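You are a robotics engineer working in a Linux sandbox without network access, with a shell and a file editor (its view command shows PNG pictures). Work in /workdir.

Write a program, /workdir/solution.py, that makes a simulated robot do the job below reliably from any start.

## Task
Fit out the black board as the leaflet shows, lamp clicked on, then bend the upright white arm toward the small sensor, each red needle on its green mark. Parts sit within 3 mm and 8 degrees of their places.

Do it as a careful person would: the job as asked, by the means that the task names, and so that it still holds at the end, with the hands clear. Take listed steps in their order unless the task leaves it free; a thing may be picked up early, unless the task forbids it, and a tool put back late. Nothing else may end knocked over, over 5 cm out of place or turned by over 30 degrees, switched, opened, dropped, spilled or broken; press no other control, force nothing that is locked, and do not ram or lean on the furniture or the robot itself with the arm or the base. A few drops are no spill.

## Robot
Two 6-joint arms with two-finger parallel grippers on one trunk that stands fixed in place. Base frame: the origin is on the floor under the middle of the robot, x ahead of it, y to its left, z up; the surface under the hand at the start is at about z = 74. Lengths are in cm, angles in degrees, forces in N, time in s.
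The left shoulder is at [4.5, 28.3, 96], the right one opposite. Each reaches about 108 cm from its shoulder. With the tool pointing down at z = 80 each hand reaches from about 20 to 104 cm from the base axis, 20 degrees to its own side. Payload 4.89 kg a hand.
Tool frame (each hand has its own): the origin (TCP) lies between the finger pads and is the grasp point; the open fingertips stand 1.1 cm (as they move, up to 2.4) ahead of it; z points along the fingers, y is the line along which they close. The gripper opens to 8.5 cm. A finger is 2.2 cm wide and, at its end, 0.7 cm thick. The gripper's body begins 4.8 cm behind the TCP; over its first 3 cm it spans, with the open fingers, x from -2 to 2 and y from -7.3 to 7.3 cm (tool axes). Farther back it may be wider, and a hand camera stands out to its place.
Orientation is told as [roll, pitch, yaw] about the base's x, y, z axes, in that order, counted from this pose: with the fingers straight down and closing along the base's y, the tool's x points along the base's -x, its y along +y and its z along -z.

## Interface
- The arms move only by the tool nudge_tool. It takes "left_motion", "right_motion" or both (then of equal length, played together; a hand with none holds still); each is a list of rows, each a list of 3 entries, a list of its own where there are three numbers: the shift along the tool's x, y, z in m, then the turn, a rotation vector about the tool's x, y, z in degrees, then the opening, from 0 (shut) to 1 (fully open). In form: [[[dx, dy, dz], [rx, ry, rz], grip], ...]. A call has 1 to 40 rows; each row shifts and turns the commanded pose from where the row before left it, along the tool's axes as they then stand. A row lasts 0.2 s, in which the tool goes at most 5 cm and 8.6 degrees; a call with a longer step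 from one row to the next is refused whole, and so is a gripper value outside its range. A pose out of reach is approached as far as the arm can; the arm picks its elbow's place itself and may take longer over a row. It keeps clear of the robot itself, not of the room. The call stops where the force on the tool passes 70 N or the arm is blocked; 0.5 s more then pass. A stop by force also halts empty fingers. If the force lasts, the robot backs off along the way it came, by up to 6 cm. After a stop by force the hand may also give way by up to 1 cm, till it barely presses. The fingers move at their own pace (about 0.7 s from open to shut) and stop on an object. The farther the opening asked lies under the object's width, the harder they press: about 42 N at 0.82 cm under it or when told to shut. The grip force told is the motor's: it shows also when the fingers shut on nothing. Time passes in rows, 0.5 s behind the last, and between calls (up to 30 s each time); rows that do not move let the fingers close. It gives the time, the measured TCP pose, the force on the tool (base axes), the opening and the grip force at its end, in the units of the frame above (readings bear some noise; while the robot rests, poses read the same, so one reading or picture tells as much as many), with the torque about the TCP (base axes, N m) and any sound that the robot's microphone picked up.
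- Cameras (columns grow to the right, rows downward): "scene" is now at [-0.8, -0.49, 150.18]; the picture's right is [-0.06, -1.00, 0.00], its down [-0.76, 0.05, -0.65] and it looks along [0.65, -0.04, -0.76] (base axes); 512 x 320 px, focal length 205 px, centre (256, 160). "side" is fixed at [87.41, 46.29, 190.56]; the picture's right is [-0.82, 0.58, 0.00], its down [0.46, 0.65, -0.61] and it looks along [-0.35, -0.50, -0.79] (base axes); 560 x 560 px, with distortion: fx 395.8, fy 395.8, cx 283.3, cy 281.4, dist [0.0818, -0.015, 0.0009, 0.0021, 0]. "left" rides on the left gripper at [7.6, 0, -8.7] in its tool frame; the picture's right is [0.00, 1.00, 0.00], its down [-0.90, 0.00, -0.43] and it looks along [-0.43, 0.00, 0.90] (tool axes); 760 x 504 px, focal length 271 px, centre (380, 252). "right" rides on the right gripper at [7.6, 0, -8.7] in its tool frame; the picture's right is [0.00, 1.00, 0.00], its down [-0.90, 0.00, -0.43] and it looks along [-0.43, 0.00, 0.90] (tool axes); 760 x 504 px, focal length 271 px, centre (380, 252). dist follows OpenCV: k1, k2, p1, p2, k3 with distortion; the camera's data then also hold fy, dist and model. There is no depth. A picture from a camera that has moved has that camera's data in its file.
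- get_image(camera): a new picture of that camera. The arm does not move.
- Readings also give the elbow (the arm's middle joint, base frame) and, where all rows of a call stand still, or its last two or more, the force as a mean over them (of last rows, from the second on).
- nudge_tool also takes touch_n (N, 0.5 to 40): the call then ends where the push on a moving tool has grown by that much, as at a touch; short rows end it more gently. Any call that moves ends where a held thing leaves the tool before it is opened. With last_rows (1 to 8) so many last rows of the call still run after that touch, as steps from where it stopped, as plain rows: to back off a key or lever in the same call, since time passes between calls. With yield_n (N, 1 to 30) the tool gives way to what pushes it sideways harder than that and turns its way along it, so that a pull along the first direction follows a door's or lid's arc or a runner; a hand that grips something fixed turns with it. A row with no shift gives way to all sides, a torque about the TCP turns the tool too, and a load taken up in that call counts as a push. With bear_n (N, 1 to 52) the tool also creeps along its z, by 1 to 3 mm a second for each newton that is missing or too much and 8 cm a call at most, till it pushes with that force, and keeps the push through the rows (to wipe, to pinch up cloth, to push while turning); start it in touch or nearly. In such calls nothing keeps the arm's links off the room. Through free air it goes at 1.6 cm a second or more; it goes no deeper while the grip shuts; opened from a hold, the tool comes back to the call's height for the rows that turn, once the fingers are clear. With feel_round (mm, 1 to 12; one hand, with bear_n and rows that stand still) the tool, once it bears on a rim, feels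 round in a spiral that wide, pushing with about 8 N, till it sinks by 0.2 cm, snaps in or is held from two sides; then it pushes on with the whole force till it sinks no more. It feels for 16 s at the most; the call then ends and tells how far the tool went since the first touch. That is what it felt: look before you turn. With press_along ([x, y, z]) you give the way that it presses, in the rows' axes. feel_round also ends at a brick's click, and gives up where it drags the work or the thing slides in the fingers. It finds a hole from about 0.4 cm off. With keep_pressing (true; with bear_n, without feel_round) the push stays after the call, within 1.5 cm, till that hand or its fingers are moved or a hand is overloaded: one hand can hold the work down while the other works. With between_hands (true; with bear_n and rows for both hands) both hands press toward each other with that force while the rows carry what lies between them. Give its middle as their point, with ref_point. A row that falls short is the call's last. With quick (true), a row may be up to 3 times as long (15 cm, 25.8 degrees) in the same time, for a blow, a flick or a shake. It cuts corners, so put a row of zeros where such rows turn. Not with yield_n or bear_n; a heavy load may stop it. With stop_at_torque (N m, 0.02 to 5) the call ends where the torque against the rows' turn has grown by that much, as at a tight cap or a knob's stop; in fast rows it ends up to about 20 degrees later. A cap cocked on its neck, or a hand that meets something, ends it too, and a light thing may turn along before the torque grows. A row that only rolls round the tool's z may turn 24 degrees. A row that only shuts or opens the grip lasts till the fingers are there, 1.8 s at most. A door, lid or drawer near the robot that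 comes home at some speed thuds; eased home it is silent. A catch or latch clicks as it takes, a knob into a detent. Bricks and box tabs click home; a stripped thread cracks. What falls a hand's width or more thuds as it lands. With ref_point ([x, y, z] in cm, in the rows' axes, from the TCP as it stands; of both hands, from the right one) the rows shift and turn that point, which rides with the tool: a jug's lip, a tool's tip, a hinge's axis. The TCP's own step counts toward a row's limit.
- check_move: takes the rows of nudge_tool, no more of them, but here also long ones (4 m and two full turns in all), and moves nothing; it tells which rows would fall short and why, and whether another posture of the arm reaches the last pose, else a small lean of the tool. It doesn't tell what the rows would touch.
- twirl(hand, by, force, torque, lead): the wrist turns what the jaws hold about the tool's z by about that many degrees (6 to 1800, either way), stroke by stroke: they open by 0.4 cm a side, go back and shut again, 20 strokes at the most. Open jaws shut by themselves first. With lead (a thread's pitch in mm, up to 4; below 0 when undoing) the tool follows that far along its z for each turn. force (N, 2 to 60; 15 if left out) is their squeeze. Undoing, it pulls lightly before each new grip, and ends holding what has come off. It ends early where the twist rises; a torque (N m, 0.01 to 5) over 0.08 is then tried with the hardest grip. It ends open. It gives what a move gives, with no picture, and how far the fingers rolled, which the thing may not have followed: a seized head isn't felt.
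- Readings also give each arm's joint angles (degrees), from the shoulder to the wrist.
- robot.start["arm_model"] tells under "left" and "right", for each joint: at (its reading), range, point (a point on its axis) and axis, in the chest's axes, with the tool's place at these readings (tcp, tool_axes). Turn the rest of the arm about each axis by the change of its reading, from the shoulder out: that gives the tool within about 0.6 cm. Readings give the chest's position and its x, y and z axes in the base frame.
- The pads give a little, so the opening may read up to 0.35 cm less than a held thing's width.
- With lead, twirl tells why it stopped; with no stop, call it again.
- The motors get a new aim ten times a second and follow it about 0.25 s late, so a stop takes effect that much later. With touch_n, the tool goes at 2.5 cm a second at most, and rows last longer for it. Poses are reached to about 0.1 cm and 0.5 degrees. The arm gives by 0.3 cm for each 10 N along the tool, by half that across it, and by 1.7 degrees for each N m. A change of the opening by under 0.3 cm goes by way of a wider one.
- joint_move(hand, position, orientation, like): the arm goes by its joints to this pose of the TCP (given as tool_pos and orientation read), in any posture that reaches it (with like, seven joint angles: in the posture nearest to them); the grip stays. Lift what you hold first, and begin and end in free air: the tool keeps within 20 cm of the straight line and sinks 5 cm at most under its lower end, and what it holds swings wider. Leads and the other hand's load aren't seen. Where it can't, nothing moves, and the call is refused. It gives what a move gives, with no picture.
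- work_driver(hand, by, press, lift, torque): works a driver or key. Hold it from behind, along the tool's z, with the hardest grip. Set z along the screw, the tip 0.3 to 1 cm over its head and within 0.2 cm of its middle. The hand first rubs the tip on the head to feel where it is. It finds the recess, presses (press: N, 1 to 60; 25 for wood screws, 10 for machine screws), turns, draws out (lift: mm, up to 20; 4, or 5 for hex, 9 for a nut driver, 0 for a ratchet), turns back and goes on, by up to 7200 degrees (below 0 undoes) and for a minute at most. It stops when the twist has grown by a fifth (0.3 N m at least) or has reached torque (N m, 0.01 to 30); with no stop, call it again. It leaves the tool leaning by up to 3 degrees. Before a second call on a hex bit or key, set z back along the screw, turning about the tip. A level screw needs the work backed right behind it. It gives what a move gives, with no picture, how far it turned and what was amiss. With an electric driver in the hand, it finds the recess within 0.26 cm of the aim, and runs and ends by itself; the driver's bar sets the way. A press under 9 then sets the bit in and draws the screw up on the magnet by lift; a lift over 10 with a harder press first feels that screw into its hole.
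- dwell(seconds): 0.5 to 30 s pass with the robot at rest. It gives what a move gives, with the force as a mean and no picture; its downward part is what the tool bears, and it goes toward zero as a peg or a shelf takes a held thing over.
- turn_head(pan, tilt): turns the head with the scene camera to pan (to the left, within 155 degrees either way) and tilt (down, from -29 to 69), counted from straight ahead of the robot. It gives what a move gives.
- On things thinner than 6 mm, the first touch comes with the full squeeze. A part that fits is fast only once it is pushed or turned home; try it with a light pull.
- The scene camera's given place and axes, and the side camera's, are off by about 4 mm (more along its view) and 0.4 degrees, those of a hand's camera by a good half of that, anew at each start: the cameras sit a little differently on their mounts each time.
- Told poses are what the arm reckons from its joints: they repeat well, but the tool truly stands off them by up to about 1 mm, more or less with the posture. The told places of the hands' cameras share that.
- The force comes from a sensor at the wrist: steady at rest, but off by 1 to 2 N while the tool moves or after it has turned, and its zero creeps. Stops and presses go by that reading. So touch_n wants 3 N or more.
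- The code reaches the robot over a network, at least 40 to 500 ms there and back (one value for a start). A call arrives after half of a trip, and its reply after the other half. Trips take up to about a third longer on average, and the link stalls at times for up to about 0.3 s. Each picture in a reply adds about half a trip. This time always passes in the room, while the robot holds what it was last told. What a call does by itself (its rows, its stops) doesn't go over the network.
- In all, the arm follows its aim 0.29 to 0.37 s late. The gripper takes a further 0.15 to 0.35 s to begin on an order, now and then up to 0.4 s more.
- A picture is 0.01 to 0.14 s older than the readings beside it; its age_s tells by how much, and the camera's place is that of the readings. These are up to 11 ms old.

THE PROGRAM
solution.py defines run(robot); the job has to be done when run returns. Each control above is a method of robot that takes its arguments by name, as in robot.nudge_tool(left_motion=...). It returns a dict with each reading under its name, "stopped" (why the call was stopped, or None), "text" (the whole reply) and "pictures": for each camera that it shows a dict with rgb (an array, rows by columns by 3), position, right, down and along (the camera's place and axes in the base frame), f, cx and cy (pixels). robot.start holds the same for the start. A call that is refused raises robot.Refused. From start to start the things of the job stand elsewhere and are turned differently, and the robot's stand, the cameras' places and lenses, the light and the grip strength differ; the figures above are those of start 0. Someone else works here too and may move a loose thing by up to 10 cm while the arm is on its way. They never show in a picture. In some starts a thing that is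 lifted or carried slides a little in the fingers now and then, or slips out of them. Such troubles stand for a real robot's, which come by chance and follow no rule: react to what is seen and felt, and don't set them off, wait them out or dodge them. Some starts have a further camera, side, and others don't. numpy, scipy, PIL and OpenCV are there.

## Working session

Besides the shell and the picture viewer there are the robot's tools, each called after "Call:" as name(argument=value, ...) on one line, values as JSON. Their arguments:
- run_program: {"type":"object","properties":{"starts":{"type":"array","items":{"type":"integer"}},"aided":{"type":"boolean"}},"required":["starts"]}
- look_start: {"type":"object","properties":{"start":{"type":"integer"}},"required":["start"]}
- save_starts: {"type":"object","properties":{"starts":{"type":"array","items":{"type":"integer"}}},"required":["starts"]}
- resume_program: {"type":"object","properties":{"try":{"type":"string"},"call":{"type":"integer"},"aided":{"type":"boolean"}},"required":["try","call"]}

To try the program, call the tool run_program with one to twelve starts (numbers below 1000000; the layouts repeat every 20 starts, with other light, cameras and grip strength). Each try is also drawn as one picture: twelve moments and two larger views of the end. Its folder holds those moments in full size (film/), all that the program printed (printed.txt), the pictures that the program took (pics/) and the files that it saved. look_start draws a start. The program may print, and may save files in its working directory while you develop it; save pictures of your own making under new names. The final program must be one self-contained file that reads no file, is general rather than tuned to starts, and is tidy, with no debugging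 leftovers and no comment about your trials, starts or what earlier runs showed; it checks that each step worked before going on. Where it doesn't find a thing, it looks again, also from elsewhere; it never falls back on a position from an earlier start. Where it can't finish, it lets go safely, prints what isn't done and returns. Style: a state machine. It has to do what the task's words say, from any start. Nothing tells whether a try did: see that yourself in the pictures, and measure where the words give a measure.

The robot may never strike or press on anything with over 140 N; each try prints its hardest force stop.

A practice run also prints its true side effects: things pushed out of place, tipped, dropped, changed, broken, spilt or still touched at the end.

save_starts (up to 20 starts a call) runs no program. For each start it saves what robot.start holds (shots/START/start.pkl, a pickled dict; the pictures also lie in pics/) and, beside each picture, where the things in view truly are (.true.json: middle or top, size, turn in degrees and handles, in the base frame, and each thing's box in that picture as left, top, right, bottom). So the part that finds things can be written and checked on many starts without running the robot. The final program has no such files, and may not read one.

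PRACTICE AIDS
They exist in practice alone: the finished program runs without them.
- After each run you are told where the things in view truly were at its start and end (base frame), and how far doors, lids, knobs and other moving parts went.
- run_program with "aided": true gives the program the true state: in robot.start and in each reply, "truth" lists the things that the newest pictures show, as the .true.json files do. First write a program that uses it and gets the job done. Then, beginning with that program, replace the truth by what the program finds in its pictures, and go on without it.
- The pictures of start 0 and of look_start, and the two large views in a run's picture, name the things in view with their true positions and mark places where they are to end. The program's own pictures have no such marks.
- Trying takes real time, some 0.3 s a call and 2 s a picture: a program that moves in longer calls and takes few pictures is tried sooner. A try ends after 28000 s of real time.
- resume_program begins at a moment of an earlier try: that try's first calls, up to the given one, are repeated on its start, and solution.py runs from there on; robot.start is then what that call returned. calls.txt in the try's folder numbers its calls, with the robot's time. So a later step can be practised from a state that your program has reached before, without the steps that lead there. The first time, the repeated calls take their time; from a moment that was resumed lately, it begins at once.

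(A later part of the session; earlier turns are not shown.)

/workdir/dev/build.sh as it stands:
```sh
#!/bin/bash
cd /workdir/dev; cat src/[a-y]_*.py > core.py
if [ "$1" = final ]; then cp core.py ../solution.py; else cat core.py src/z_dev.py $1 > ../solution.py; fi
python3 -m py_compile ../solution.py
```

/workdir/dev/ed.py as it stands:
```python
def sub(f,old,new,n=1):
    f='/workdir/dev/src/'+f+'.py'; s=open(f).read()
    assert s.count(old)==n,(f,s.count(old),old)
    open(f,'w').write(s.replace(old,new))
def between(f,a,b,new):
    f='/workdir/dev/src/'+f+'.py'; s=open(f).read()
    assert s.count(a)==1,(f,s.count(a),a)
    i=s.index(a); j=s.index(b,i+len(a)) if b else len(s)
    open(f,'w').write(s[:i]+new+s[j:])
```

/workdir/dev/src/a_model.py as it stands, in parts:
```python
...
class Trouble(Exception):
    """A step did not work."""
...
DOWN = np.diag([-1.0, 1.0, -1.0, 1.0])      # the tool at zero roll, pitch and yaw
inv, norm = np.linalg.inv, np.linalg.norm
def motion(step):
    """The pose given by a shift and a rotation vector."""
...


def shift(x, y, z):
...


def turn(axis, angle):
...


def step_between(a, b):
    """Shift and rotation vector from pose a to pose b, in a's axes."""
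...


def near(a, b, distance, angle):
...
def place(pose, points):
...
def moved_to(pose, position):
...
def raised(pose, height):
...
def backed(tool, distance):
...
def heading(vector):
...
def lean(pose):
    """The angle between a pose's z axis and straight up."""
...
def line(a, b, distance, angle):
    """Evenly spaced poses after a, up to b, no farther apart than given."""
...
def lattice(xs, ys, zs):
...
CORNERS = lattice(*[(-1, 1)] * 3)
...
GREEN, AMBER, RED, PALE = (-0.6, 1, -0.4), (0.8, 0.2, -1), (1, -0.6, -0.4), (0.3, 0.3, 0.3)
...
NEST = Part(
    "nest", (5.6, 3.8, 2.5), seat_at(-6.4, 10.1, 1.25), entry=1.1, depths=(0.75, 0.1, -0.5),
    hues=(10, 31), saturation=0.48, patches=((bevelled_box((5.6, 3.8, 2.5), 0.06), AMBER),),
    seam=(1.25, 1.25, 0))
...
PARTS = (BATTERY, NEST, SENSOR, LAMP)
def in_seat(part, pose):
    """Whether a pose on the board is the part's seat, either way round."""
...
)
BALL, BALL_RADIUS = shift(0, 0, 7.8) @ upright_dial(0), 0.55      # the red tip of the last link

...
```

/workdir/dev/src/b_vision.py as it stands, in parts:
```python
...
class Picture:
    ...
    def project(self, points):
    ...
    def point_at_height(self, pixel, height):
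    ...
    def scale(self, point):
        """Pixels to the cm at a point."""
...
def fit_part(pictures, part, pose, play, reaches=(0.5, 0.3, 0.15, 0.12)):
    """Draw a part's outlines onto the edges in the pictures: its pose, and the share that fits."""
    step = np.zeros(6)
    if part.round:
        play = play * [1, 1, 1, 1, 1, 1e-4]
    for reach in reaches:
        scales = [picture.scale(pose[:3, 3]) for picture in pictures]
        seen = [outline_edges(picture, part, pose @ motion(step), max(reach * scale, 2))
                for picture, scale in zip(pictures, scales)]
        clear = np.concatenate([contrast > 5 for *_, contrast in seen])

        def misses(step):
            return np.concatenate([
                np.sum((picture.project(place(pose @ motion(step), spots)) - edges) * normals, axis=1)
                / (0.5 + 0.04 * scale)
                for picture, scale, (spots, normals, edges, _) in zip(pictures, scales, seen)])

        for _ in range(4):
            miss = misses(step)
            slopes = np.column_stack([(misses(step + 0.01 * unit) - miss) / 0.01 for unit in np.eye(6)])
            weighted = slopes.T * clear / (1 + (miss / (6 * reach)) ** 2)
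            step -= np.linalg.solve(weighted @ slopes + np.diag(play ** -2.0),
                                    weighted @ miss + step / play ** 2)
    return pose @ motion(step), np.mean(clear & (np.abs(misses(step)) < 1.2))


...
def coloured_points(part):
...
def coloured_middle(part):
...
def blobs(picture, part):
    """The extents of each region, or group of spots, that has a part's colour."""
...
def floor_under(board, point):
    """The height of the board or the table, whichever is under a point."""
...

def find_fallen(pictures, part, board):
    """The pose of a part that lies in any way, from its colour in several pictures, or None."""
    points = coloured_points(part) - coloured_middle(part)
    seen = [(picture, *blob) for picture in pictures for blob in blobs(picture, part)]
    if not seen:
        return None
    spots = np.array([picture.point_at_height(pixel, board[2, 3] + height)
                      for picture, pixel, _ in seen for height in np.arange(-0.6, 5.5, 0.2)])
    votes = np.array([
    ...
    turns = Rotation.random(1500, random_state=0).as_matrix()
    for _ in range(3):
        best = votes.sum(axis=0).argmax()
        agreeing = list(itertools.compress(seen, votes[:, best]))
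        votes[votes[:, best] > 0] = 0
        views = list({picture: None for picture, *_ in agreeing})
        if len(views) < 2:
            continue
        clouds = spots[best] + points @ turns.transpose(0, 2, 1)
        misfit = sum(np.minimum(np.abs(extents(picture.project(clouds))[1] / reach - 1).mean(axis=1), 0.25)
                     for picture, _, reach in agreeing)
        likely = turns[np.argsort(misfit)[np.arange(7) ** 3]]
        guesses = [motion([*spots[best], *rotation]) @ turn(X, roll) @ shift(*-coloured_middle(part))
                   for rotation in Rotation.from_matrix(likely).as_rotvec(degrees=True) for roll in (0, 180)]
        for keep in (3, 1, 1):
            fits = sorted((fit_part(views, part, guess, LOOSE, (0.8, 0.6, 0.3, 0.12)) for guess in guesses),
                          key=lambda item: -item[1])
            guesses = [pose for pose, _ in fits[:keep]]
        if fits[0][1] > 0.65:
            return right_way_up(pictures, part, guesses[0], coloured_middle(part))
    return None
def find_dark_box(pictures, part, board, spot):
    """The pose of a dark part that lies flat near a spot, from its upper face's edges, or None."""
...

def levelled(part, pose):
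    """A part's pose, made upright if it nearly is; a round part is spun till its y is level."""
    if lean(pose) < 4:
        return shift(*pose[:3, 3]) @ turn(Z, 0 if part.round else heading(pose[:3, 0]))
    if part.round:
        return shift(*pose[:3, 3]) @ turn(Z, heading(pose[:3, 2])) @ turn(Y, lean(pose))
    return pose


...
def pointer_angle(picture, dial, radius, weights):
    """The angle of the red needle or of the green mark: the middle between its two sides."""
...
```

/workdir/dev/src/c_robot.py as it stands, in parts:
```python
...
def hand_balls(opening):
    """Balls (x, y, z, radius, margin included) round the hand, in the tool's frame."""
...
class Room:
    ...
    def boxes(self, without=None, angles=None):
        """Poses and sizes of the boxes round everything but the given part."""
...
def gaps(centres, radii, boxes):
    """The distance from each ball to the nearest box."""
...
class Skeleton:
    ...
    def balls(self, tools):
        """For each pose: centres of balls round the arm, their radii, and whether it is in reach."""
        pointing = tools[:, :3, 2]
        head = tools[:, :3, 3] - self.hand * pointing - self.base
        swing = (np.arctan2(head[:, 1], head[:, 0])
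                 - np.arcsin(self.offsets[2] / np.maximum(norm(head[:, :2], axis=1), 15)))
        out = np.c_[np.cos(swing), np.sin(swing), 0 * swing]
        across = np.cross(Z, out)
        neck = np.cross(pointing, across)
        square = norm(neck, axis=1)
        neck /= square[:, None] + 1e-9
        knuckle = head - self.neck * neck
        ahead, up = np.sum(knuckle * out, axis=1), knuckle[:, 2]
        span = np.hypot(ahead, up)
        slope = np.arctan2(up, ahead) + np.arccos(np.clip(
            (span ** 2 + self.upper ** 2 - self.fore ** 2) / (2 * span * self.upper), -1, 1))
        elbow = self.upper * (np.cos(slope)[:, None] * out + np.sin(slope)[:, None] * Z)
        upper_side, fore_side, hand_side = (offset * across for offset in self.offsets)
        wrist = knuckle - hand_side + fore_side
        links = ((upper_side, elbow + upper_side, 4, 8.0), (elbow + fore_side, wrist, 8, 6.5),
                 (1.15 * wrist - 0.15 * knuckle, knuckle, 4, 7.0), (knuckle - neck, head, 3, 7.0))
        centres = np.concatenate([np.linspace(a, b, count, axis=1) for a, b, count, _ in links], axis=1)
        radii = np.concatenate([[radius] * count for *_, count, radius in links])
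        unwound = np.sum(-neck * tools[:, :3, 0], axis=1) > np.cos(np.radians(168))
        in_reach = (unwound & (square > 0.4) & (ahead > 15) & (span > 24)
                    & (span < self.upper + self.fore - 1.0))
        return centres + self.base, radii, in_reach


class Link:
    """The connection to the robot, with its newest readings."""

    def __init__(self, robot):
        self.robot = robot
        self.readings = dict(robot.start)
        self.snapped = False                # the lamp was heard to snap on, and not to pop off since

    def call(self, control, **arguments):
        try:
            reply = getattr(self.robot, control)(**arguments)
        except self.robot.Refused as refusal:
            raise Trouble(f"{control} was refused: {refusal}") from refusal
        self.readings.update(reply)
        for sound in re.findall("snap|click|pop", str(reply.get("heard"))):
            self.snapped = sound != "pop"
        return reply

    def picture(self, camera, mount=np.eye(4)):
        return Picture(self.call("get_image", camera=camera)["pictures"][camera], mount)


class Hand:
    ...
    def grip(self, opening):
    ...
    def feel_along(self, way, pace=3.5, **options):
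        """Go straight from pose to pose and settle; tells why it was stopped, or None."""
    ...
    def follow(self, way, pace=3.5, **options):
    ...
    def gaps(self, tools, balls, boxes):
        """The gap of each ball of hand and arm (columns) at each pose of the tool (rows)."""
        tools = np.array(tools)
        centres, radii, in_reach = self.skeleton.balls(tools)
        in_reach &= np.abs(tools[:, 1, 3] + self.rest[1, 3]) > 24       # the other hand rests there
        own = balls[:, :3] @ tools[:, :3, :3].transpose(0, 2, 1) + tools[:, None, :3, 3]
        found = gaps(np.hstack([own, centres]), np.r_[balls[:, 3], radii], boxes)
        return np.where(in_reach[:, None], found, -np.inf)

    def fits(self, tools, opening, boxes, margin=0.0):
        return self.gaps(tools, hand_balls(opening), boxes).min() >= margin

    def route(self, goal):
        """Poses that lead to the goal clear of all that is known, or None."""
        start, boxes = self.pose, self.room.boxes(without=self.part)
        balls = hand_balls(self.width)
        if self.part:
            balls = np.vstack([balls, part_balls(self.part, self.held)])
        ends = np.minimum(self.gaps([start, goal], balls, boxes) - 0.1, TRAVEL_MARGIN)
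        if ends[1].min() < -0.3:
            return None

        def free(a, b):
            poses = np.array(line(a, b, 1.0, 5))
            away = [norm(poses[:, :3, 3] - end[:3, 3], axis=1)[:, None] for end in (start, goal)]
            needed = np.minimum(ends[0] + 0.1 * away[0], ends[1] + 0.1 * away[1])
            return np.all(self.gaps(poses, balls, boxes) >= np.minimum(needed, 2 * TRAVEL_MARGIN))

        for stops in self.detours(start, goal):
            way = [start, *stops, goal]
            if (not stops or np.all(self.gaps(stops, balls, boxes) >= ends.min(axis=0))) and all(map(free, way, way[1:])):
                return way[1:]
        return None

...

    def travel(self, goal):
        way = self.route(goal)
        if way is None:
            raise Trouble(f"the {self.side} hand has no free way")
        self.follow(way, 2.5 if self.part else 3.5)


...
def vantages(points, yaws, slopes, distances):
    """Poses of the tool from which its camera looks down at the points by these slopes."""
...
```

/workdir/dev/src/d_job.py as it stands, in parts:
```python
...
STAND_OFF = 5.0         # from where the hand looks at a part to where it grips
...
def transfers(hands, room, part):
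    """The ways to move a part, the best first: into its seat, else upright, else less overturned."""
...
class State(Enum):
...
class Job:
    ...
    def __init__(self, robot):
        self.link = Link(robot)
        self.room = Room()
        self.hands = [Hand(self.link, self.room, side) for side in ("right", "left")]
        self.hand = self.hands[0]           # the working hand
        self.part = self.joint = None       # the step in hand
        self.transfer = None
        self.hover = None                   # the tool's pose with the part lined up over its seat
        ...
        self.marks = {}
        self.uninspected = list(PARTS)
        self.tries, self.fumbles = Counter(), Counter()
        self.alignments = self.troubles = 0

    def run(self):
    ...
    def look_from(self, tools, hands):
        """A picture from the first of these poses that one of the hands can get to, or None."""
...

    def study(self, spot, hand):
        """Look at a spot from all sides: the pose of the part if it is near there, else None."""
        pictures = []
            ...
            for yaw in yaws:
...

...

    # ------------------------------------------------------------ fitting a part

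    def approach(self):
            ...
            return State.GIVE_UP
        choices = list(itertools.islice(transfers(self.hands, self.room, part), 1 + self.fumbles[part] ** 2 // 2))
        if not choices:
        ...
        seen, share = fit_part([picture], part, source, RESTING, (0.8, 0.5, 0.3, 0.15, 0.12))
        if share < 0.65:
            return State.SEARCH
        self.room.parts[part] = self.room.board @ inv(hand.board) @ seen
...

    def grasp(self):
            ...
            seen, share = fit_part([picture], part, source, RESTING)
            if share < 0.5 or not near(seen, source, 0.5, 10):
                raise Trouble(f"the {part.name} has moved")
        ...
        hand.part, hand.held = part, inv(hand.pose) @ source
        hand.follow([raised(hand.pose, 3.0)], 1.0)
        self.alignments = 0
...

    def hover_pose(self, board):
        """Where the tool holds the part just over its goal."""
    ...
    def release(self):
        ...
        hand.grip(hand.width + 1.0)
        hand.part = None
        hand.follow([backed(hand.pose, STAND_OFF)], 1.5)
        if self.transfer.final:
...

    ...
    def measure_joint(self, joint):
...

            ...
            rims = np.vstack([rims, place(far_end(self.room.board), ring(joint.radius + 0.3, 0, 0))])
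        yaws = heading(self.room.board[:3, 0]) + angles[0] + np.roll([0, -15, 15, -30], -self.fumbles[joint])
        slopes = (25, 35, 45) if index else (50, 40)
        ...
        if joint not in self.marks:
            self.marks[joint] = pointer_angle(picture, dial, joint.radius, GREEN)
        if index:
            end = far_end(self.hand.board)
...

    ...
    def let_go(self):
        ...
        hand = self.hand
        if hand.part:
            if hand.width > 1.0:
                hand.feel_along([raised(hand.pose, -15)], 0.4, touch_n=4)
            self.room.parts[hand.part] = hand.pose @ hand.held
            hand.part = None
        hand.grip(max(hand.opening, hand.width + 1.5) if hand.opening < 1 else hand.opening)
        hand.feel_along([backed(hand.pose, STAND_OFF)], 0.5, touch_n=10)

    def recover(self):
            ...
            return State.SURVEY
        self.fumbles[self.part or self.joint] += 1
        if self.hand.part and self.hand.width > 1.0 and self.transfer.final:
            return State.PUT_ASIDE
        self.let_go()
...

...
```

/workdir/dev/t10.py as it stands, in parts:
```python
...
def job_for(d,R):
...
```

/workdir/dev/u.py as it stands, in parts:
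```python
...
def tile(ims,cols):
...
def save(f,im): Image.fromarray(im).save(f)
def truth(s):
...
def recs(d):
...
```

View /tmp/w.png

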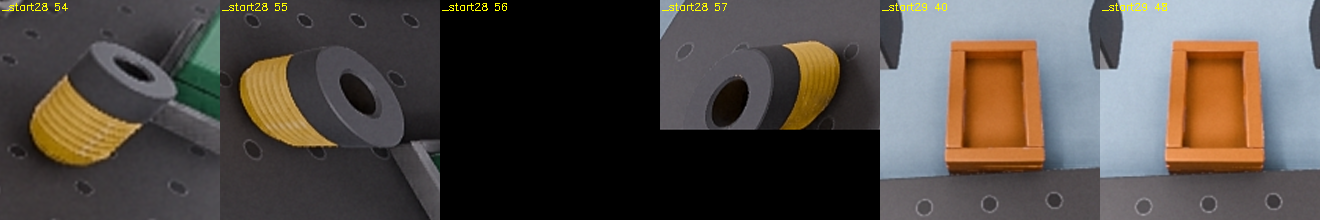

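```bash
cd /workdir/dev; cat > t13.py <<'E'
from t10 import *
R=u.recs('../runs/014_start28'); r=[x for x in R if x['n']==66][0]
j=job_for('../runs/014_start28',r); h=j.hands[0]
print('start gap as the old model saw it:',h.gaps([r['tool']],hand_balls(4.9),j.room.boxes()).min())
E
python3 t13.py; python3 - <<'E'
from ed import *
between('c_robot','''        unwound = np.sum(''','''

class Link''','''        wound = np.degrees(np.arccos(np.clip(np.sum(-neck * tools[:, :3, 0], axis=1), -1, 1)))
        spare = np.c_[168 - wound, 100 * (square - 0.4), 10 * (ahead - 15), 10 * (span - 24),
                      10 * (self.upper + self.fore - 1.0 - span)]
        return centres + self.base, radii, spare
''')
sub('c_robot','their radii, and whether it is in reach."""','their radii, and scores that fall\n        below zero where the wrist is wound up, lies in line, or is too near or too far."""')
between('c_robot','''        """The gap of each ball of hand''','''    def fits(''','''        """The gap of each ball, and to each limit of reach, (columns) at each pose of the tool (rows)."""
        tools = np.array(tools)
        centres, radii, spare = self.skeleton.balls(tools)
        own = balls[:, :3] @ tools[:, :3, :3].transpose(0, 2, 1) + tools[:, None, :3, 3]
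        to_resting_hand = np.abs(tools[:, 1, 3] + self.rest[1, 3]) - 23
        return np.c_[gaps(np.hstack([own, centres]), np.r_[balls[:, 3], radii], boxes), spare, to_resting_hand]

''')
between('c_robot','''        for stops in self.detours(start, goal):''','''    def travel(''','''        ways = ([start, *stops, goal] for stops in self.detours(start, goal))
        ways = (way for way in ways
                if np.all(self.gaps(way, balls, boxes) >= ends.min(axis=0)) and all(map(free, way, way[1:])))
        if self.part:
            ways = iter(sorted((lowered(way, free) for way in itertools.islice(ways, 7)), key=self.fall))
        return next(ways, [])[1:]

    def fall(self, way):
        """The height of the held part over the table, summed along a way; near the edge it counts more."""
        poses = np.array([pose for a, b in zip(way, way[1:]) for pose in line(a, b, 1.0, 5)])
        spots = (inv(self.room.board) @ poses @ self.held)[:, :3, 3]
        heights = spots[:, 2] + 1 - self.part.size[2] / 2 + 5 * np.maximum(-16 - spots[:, 0], 0)
        return heights[1:] ** 2 @ norm(np.diff(spots, axis=0), axis=1)

    def detours(self, start, goal):
        """Lists of poses to pass through, from none to ever wider ways round."""
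        yield []
        ahead = turn(Z, heading(goal[:3, 3] - self.skeleton.base)) @ DOWN
        halfway = start @ motion(step_between(start, goal) / 2)
        across = turn(Z, heading(goal[:3, 3] - start[:3, 3]))[:3, 1]
        for rise, aside in itertools.product((0, 2, 4, 8), (0, -5, 5, -10, 10)):
            top = max(start[2, 3], goal[2, 3]) + rise
            first, last = raised(start, top - start[2, 3]), raised(goal, top - goal[2, 3])
            for middle in [halfway] if near(moved_to(ahead, halfway[:3, 3]), halfway, 1, 30) else [halfway, ahead]:
                yield [first, moved_to(middle, (first[:3, 3] + last[:3, 3]) / 2 + aside * across), last]
        chance = np.random.default_rng(0)
        for spread in np.linspace(4, 25, 500):
            stops = []
            for share in np.sort(chance.random(chance.integers(1, 4))):
                spot = start[:3, 3] + share * (goal[:3, 3] - start[:3, 3])
                spot += spread * chance.uniform([-1.2, -1, -0.1], [0.6, 1, 1])
                stops.append(moved_to((start, ahead, goal)[int(2 * share + chance.random())], spot))
            yield [backed(start, spread / 2 * chance.random()), *stops,
                   backed(goal, spread / 2 * chance.random())]

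''')
sub('c_robot','''clear of all that is known, or None."""''','''clear of all that is known; none if there is no way."""''')
sub('c_robot','''        if ends[1].min() < -0.3:
            return None
''','''        if ends[1].min() < -0.3:
            return []
''')
sub('c_robot','''        if way is None:
            raise Trouble(f"the {self.side} hand has no free way")
        self.follow(way, 2.5 if self.part else 3.5)
''','''        if not way:
            raise Trouble(f"the {self.side} hand has no free way")
        self.follow(way, 2.2 if self.part else 3.5)


def lowered(way, free):
    """A way, drawn down and taut as far as it stays free, so that what slips out cannot fall far."""
    way = [way[0], *(pose for a, b in zip(way, way[1:]) if not near(a, b, 0.01, 0.1) for pose in line(a, b, 4, 24))]
    for drop, index in itertools.product((2, 2, 2, 2, 2, 1, 1, 0.5), range(1, len(way) - 1)):
        before, pose, after = way[index - 1:index + 2]
        halfway = before @ motion(step_between(before, after) / 2)
        for trial in (raised(halfway, pose[2, 3] - halfway[2, 3] - drop), raised(pose, -drop)):
            if all(free(end, raised(trial, -spare)) for end in (before, after) for spare in (0.3, 0)):
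                way[index] = trial
                break
    return way
''')
between('b_vision','def find_fallen(','''        clouds = ''','''def colour_spots(pictures, part, board):
    """The spots at which several pictures show a part's colour, the best first, with their blobs."""
    size = norm(coloured_points(part) - coloured_middle(part), axis=1).max()
    seen = [(picture, *blob) for picture in pictures for blob in blobs(picture, part)]
    spots = np.array([picture.point_at_height(pixel, board[2, 3] + height)
                      for picture, pixel, _ in seen for height in np.arange(-0.6, 5.5, 0.2)])
    votes = np.array([
        np.maximum(1 - norm(picture.project(spots) - pixel, axis=1) / picture.scale(spots) / 0.7, 0)
        * (np.abs(reach.max() / picture.scale(spots) / size - 0.9) < 0.35)
        for picture, pixel, reach in seen])
    for _ in range(min(len(seen), 3)):
        best = votes.sum(axis=0).argmax()
        agreeing = list(itertools.compress(seen, votes[:, best]))
        votes[votes[:, best] > 0] = 0
        if len({picture for picture, *_ in agreeing}) > 1:
            yield spots[best], agreeing


def find_fallen(pictures, part, board):
    """The pose of a part that lies in any way, from its colour in several pictures, or None."""
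    points = coloured_points(part) - coloured_middle(part)
    turns = Rotation.random(1500, random_state=0).as_matrix()
    for spot, agreeing in colour_spots(pictures, part, board):
        views = list({picture: None for picture, *_ in agreeing})
''')
sub('b_vision','clouds = spots[best] +','clouds = spot +')
sub('b_vision','motion([*spots[best], *rotation])','motion([*spot, *rotation])')
between('b_vision','def levelled(','''    if part.round:
        return shift''','''def levelled(part, pose, board):
    """A part's pose, set upright on its floor if it nearly is; a round part is spun till its y is level."""
    if lean(pose) < 4:
        x, y, z = pose[:3, 3]
        standing = floor_under(board, pose[:3, 3]) + part.size[2] / 2
        return shift(x, y, standing if abs(z - standing) < 0.35 else z) @ turn(Z, 0 if part.round else heading(pose[:3, 0]))
''')
sub('d_job','levelled(part, pose)','levelled(part, pose, self.hand.board)')
between('d_job','    def study(','''    # ------------------------------------------------------------ fitting''','''    def study(self, spot, hand, follow_up=True):
        """Look at a spot from all sides: the pose of the part if it is near there, else None."""
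        part, pictures = self.part, []
        for yaws in ((-45, 0, 45), (90, 135, -90, -135)):
            for yaw in yaws:
                tools = vantages(spot + 2.5 * CORNERS, [yaw], (52, 66), (18, 24, 30))
                pictures += filter(None, [self.look_from(tools, [hand])])
            pose = find_fallen(pictures, part, hand.board)
            if pose is not None and lean(pose) < 4 and len(pictures) > 2:
                return pose
        hint = next(colour_spots(pictures, part, hand.board), [spot])[0] if pose is None else pose[:3, 3]
        if follow_up and norm(hint - spot) > 6:
            closer = self.study(hint, hand, follow_up=False)
            pose = pose if closer is None else closer
        if pose is None and part.dark and len(pictures) > 2:
            return find_dark_box(pictures, part, hand.board, spot)
        return pose

    def search(self):
        """Look for the part where it was last seen, then all round the board."""
        part, board = self.part, self.room.board
        last = place(inv(board), self.room.parts.get(part, board)[:3, 3])
        around = sorted(lattice((-16, 6, 26), (-33, -11, 11, 33), [1]), key=lambda spot: norm(spot - last))
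        for count, spot in enumerate(place(board, [[*last[:2], 1], *around])):
            hands = sorted(self.hands, key=lambda hand: norm(hand.skeleton.base - spot) - 8 * (hand is self.hand))
            for hand in hands[:1] if count else hands:
                pose = self.study(spot, hand)
                if pose is None:
                    continue
                self.room.parts[part] = levelled(part, board @ inv(hand.board) @ pose, board)
                if in_seat(part, inv(board) @ self.room.parts[part]):
                    self.done[part] = part.seat
                return State.NEXT_STEP
        print(f"The {part.name} is nowhere to be seen.")
        return State.GIVE_UP

''')
# fumbles
sub('d_job','''        self.tries, self.fumbles = Counter(), Counter()
        self.alignments = self.troubles = 0
''','''        self.tries = Counter()
        self.fumbles = 0                    # since the last move that worked: each asks for another way
        self.alignments = self.troubles = 0
''')
sub('d_job','self.fumbles[part] ** 2','self.fumbles ** 2')
sub('d_job','-self.fumbles[joint])','-self.fumbles)')
sub('d_job','''        hand.part = None
        hand.follow([backed(hand.pose, STAND_OFF)], 1.5)''','''        hand.part, self.fumbles = None, 0
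        hand.follow([backed(hand.pose, STAND_OFF)], 1.5)''')
sub('d_job','''        self.fumbles[self.part or self.joint] += 1
        if self.hand.part and self.hand.width > 1.0 and self.transfer.final:
''','''        slipped_out = self.hand.part and self.hand.width < 1.0
        if not slipped_out:
            self.fumbles += 1
        if self.hand.part and not slipped_out and self.transfer.final:
''')
between('d_job','''        if hand.part:
            if hand.width > 1.0:''','''        hand.grip(max(''','''        if hand.part:
            if hand.width > 1.0:
                hand.feel_along([raised(hand.pose, -15)], 0.4, touch_n=4)
            pose = hand.pose @ hand.held
            if hand.width < 1.0:            # it fell a little before the hand came to a stop
                pose = line(pose, self.room.parts[hand.part], 6, 360)[0]
            self.room.parts[hand.part], hand.part = pose, None
''')
sub('d_job','''            self.marks[joint] = pointer_angle(picture, dial, joint.radius, GREEN)
''','''            mark = pointer_angle(picture, dial, joint.radius, GREEN)
            tick = DIAL_TICK * round(mark / DIAL_TICK)
            self.marks[joint] = tick if abs(mark - tick) < 2 else mark
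''')
sub('a_model','''BALL, BALL_RADIUS''','''DIAL_TICK = 15
BALL, BALL_RADIUS''')
E
./build.sh x_inject.py
cat > t14.py <<'E'
from t10 import *
import sys
def setpose(j,h,T,w):
    j.link.readings[h.side+'_tool_pos']=T[:3,3]; j.link.readings[h.side+'_orientation']=Rotation.from_matrix((T@DOWN)[:3,:3]).as_euler('xyz',degrees=True); j.link.readings[h.side+'_width']=w
N={'battery':'battery pack','nest':'sensor nest','sensor':'small target sensor','lamp':'warning lamp'}
ims=[]
for s in range(20):
    T=u.truth(s); c=T['teaching arm elbow']['centre']; B=shift(c[0]-5.5,c[1]+10.5,75.5)
    j=job_for('start%d'%s,dict(board=B)); j.room.parts={p:shift(*T[N[p.name]]['centre'])@turn(Z,T[N[p.name]]['yaw']) for p in PARTS if N[p.name] in T}
    im=np.full((220,300,3),255,np.uint8); px=lambda q:(int(150-(q[1]-B[1,3])*3.6),int(130-(q[0]-B[0,3])*3.6))
    for P_,S in list(zip(*j.room.boxes()))[1:]: cv2.polylines(im,[cv2.convexHull(np.array([px(q) for q in place(P_,CORNERS*S/2)]))],True,(150,150,150))
    out=[]
    for p in list(j.room.parts):
        r=next(transfers(j.hands,j.room,p)); h=r.hand; h.board=B; h.part=p; h.held=inv(r.grasp); j.hand=h;j.part=p;j.transfer=r; j.done[NEST]=NEST.seat
        setpose(j,h,raised(j.room.parts[p]@r.grasp,2),r.width); t=time.time(); w=h.route(raised(j.hover_pose(B),.7)); t=time.time()-t
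        q=np.array([(x@h.held)[:3,3] for x in [h.pose,*w]]); out.append('%d:%.1f/%.1f %.1fs'%(len(w),q[:,2].mean()-74-p.size[2]/2,q[:,2].max()-74-p.size[2]/2,t))
        for a,b in zip(q,q[1:]): z=np.clip((b[2]-74-p.size[2]/2-1)/6,0,1); cv2.line(im,px(a),px(b),(int(255*z),int(180*(1-z)),0),2)
        h.part=None; j.room.parts[p]=B@p.seat
    print(s,*out,sep=' | '); ims.append(im)
u.save('/tmp/w.png',u.tile(ims,5))
E
python3 t14.py
```

```text
start gap as the old model saw it: -inf
0 | 11:2.8/4.2 1.2s | 9:3.2/4.0 1.0s | 9:3.2/5.4 1.0s | 27:2.9/5.9 4.2s
1 | 9:3.1/4.2 0.7s | 11:2.7/4.0 1.0s | 9:3.2/5.4 0.8s | 16:4.0/6.4 1.8s
2 | 5:3.3/4.2 0.8s | 7:2.9/4.0 0.7s | 9:3.1/5.4 1.2s | 14:3.7/5.9 1.5s
3 | 9:3.1/4.2 0.9s | 9:2.8/4.0 0.8s | 7:3.9/5.4 0.7s | 9:3.5/4.9 1.1s
4 | 7:3.3/4.2 0.9s | 9:2.6/4.0 1.0s | 9:2.8/5.4 0.7s | 14:3.5/4.9 1.7s
5 | 9:3.5/4.2 0.8s | 12:3.0/4.0 0.9s | 12:2.9/5.4 1.3s | 16:4.1/6.4 2.1s
6 | 7:3.0/4.2 0.8s | 6:3.1/4.0 0.7s | 10:3.0/5.4 1.1s | 13:3.3/4.9 1.1s
7 | 7:3.3/4.2 0.8s | 11:3.2/4.0 0.9s | 11:2.8/5.4 1.1s | 19:2.9/6.5 4.2s
8 | 11:2.9/4.2 1.2s | 6:2.8/4.0 0.9s | 9:3.2/5.4 1.2s | 13:3.7/6.4 1.7s
9 | 10:2.6/4.2 1.2s | 13:2.8/4.0 1.0s | 11:3.3/5.4 0.9s | 12:3.6/4.9 1.3s
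10 | 12:3.4/4.7 1.0s | 9:3.3/4.0 0.7s | 9:3.1/5.4 1.0s | 13:4.1/6.9 1.5s
11 | 9:3.6/4.2 0.9s | 7:2.7/4.0 0.8s | 7:3.7/5.4 0.7s | 12:3.8/6.4 1.8s
12 | 15:2.7/4.7 1.7s | 9:3.2/4.0 1.1s | 10:3.0/5.4 1.4s | 16:3.9/6.4 1.6s
13 | 24:3.9/9.0 2.8s | 7:3.1/4.0 0.9s | 10:3.0/5.4 1.1s | 16:3.9/6.4 1.8s
14 | 9:3.3/4.2 1.0s | 9:2.6/4.0 0.9s | 5:3.7/5.4 0.6s | 14:3.3/6.9 1.8s
15 | 10:2.7/4.2 1.2s | 5:3.0/4.0 0.6s | 5:3.9/5.4 0.6s | 11:3.5/4.9 1.3s
16 | 11:2.6/4.2 1.4s | 9:2.7/4.0 0.9s | 5:3.3/5.4 0.5s | 15:3.4/4.9 2.2s
17 | 7:2.9/4.2 1.0s | 9:2.6/4.0 1.2s | 11:3.0/5.4 1.2s | 15:3.4/6.4 2.5s
18 | 10:3.1/4.2 0.9s | 7:3.1/4.0 0.7s | 9:3.4/5.4 0.8s | 16:3.8/5.9 2.2s
19 | 7:2.9/4.2 1.1s | 5:3.0/4.0 0.8s | 7:4.0/5.4 0.8s | 25:2.8/5.3 3.3s
```

View /tmp/w.png

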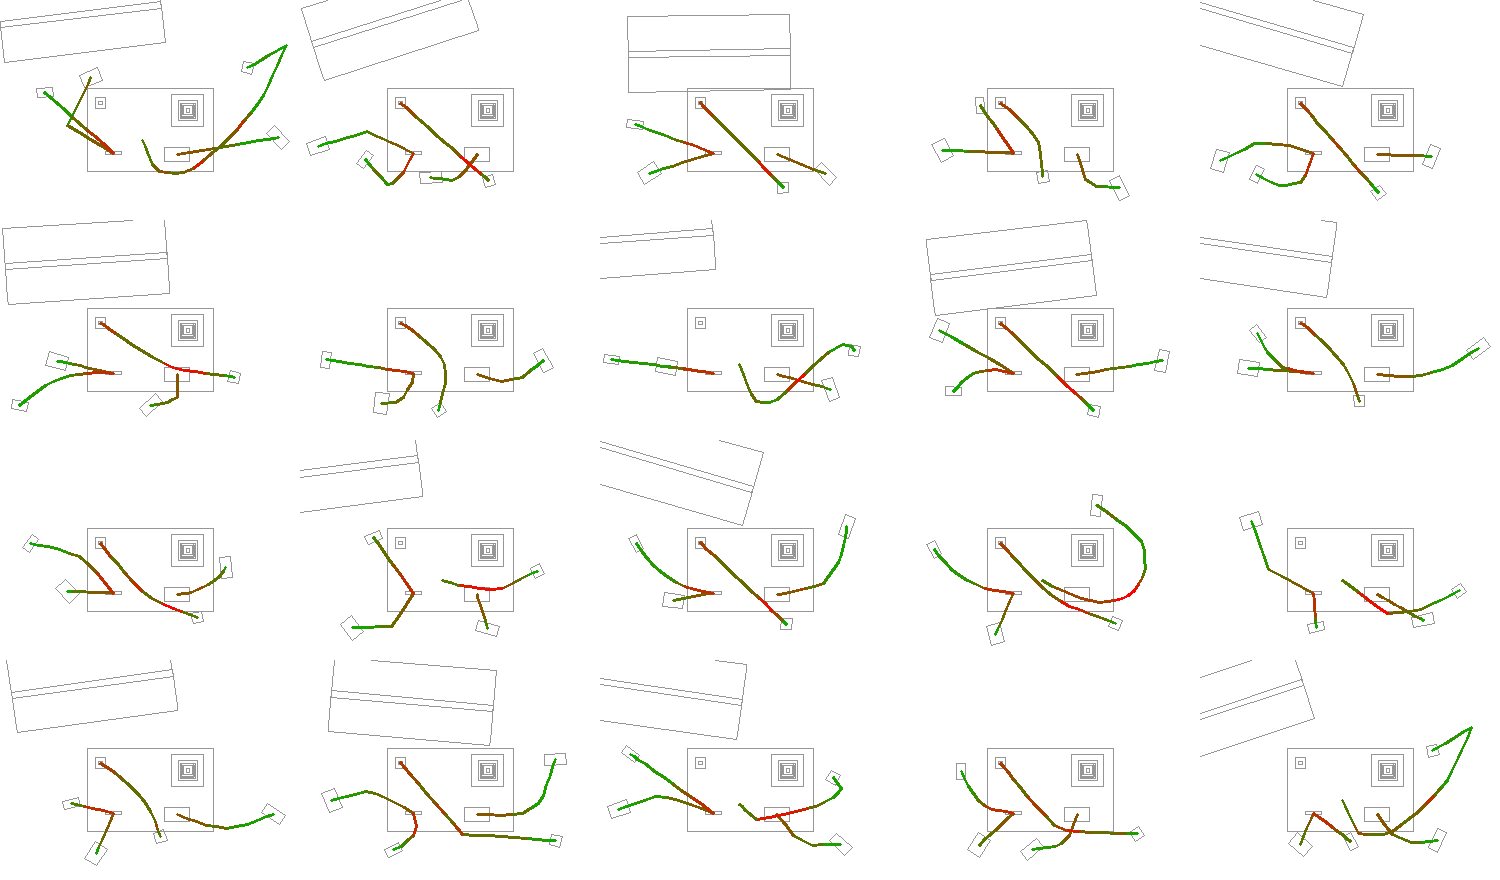

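```bash
cd /workdir/dev; python3 - <<'E'
from ed import *
sub('c_robot','(2, 2, 2, 2, 2, 1, 1, 0.5), range','(0, 0, 0, 0, 0, 0, 2, 2, 2, 2, 2, 1, 0.5), range')
sub('c_robot','return heights[1:] ** 2 @ norm','return (5 + heights[1:] ** 2) @ norm')
sub('d_job','hand.follow([raised(hand.pose, 3.0)], 1.0)','hand.follow([raised(hand.pose, 2.2)], 1.0)')
sub('d_job','''        if share < 0.65:
            return State.SEARCH''','''        if share < 0.5:
            return State.SEARCH''')
sub('d_job','if share < 0.5 or not near(seen, source, 0.5, 10):','if share < 0.45 or not near(seen, source, 0.5, 10):')
E
./build.sh x_inject.py; python3 t14.py | sed -n '1p;14p;20p'
```

```text
0 | 9:2.7/4.2 2.7s | 9:3.5/4.0 1.8s | 11:2.9/5.4 1.9s | 22:3.5/6.2 6.5s
13 | 24:4.3/10.0 4.2s | 7:3.2/4.0 1.4s | 10:3.0/5.4 1.8s | 16:3.8/6.9 3.6s
19 | 10:3.2/4.2 1.6s | 5:3.2/4.0 1.3s | 7:4.0/5.4 1.6s | 20:3.9/6.2 5.0s
```

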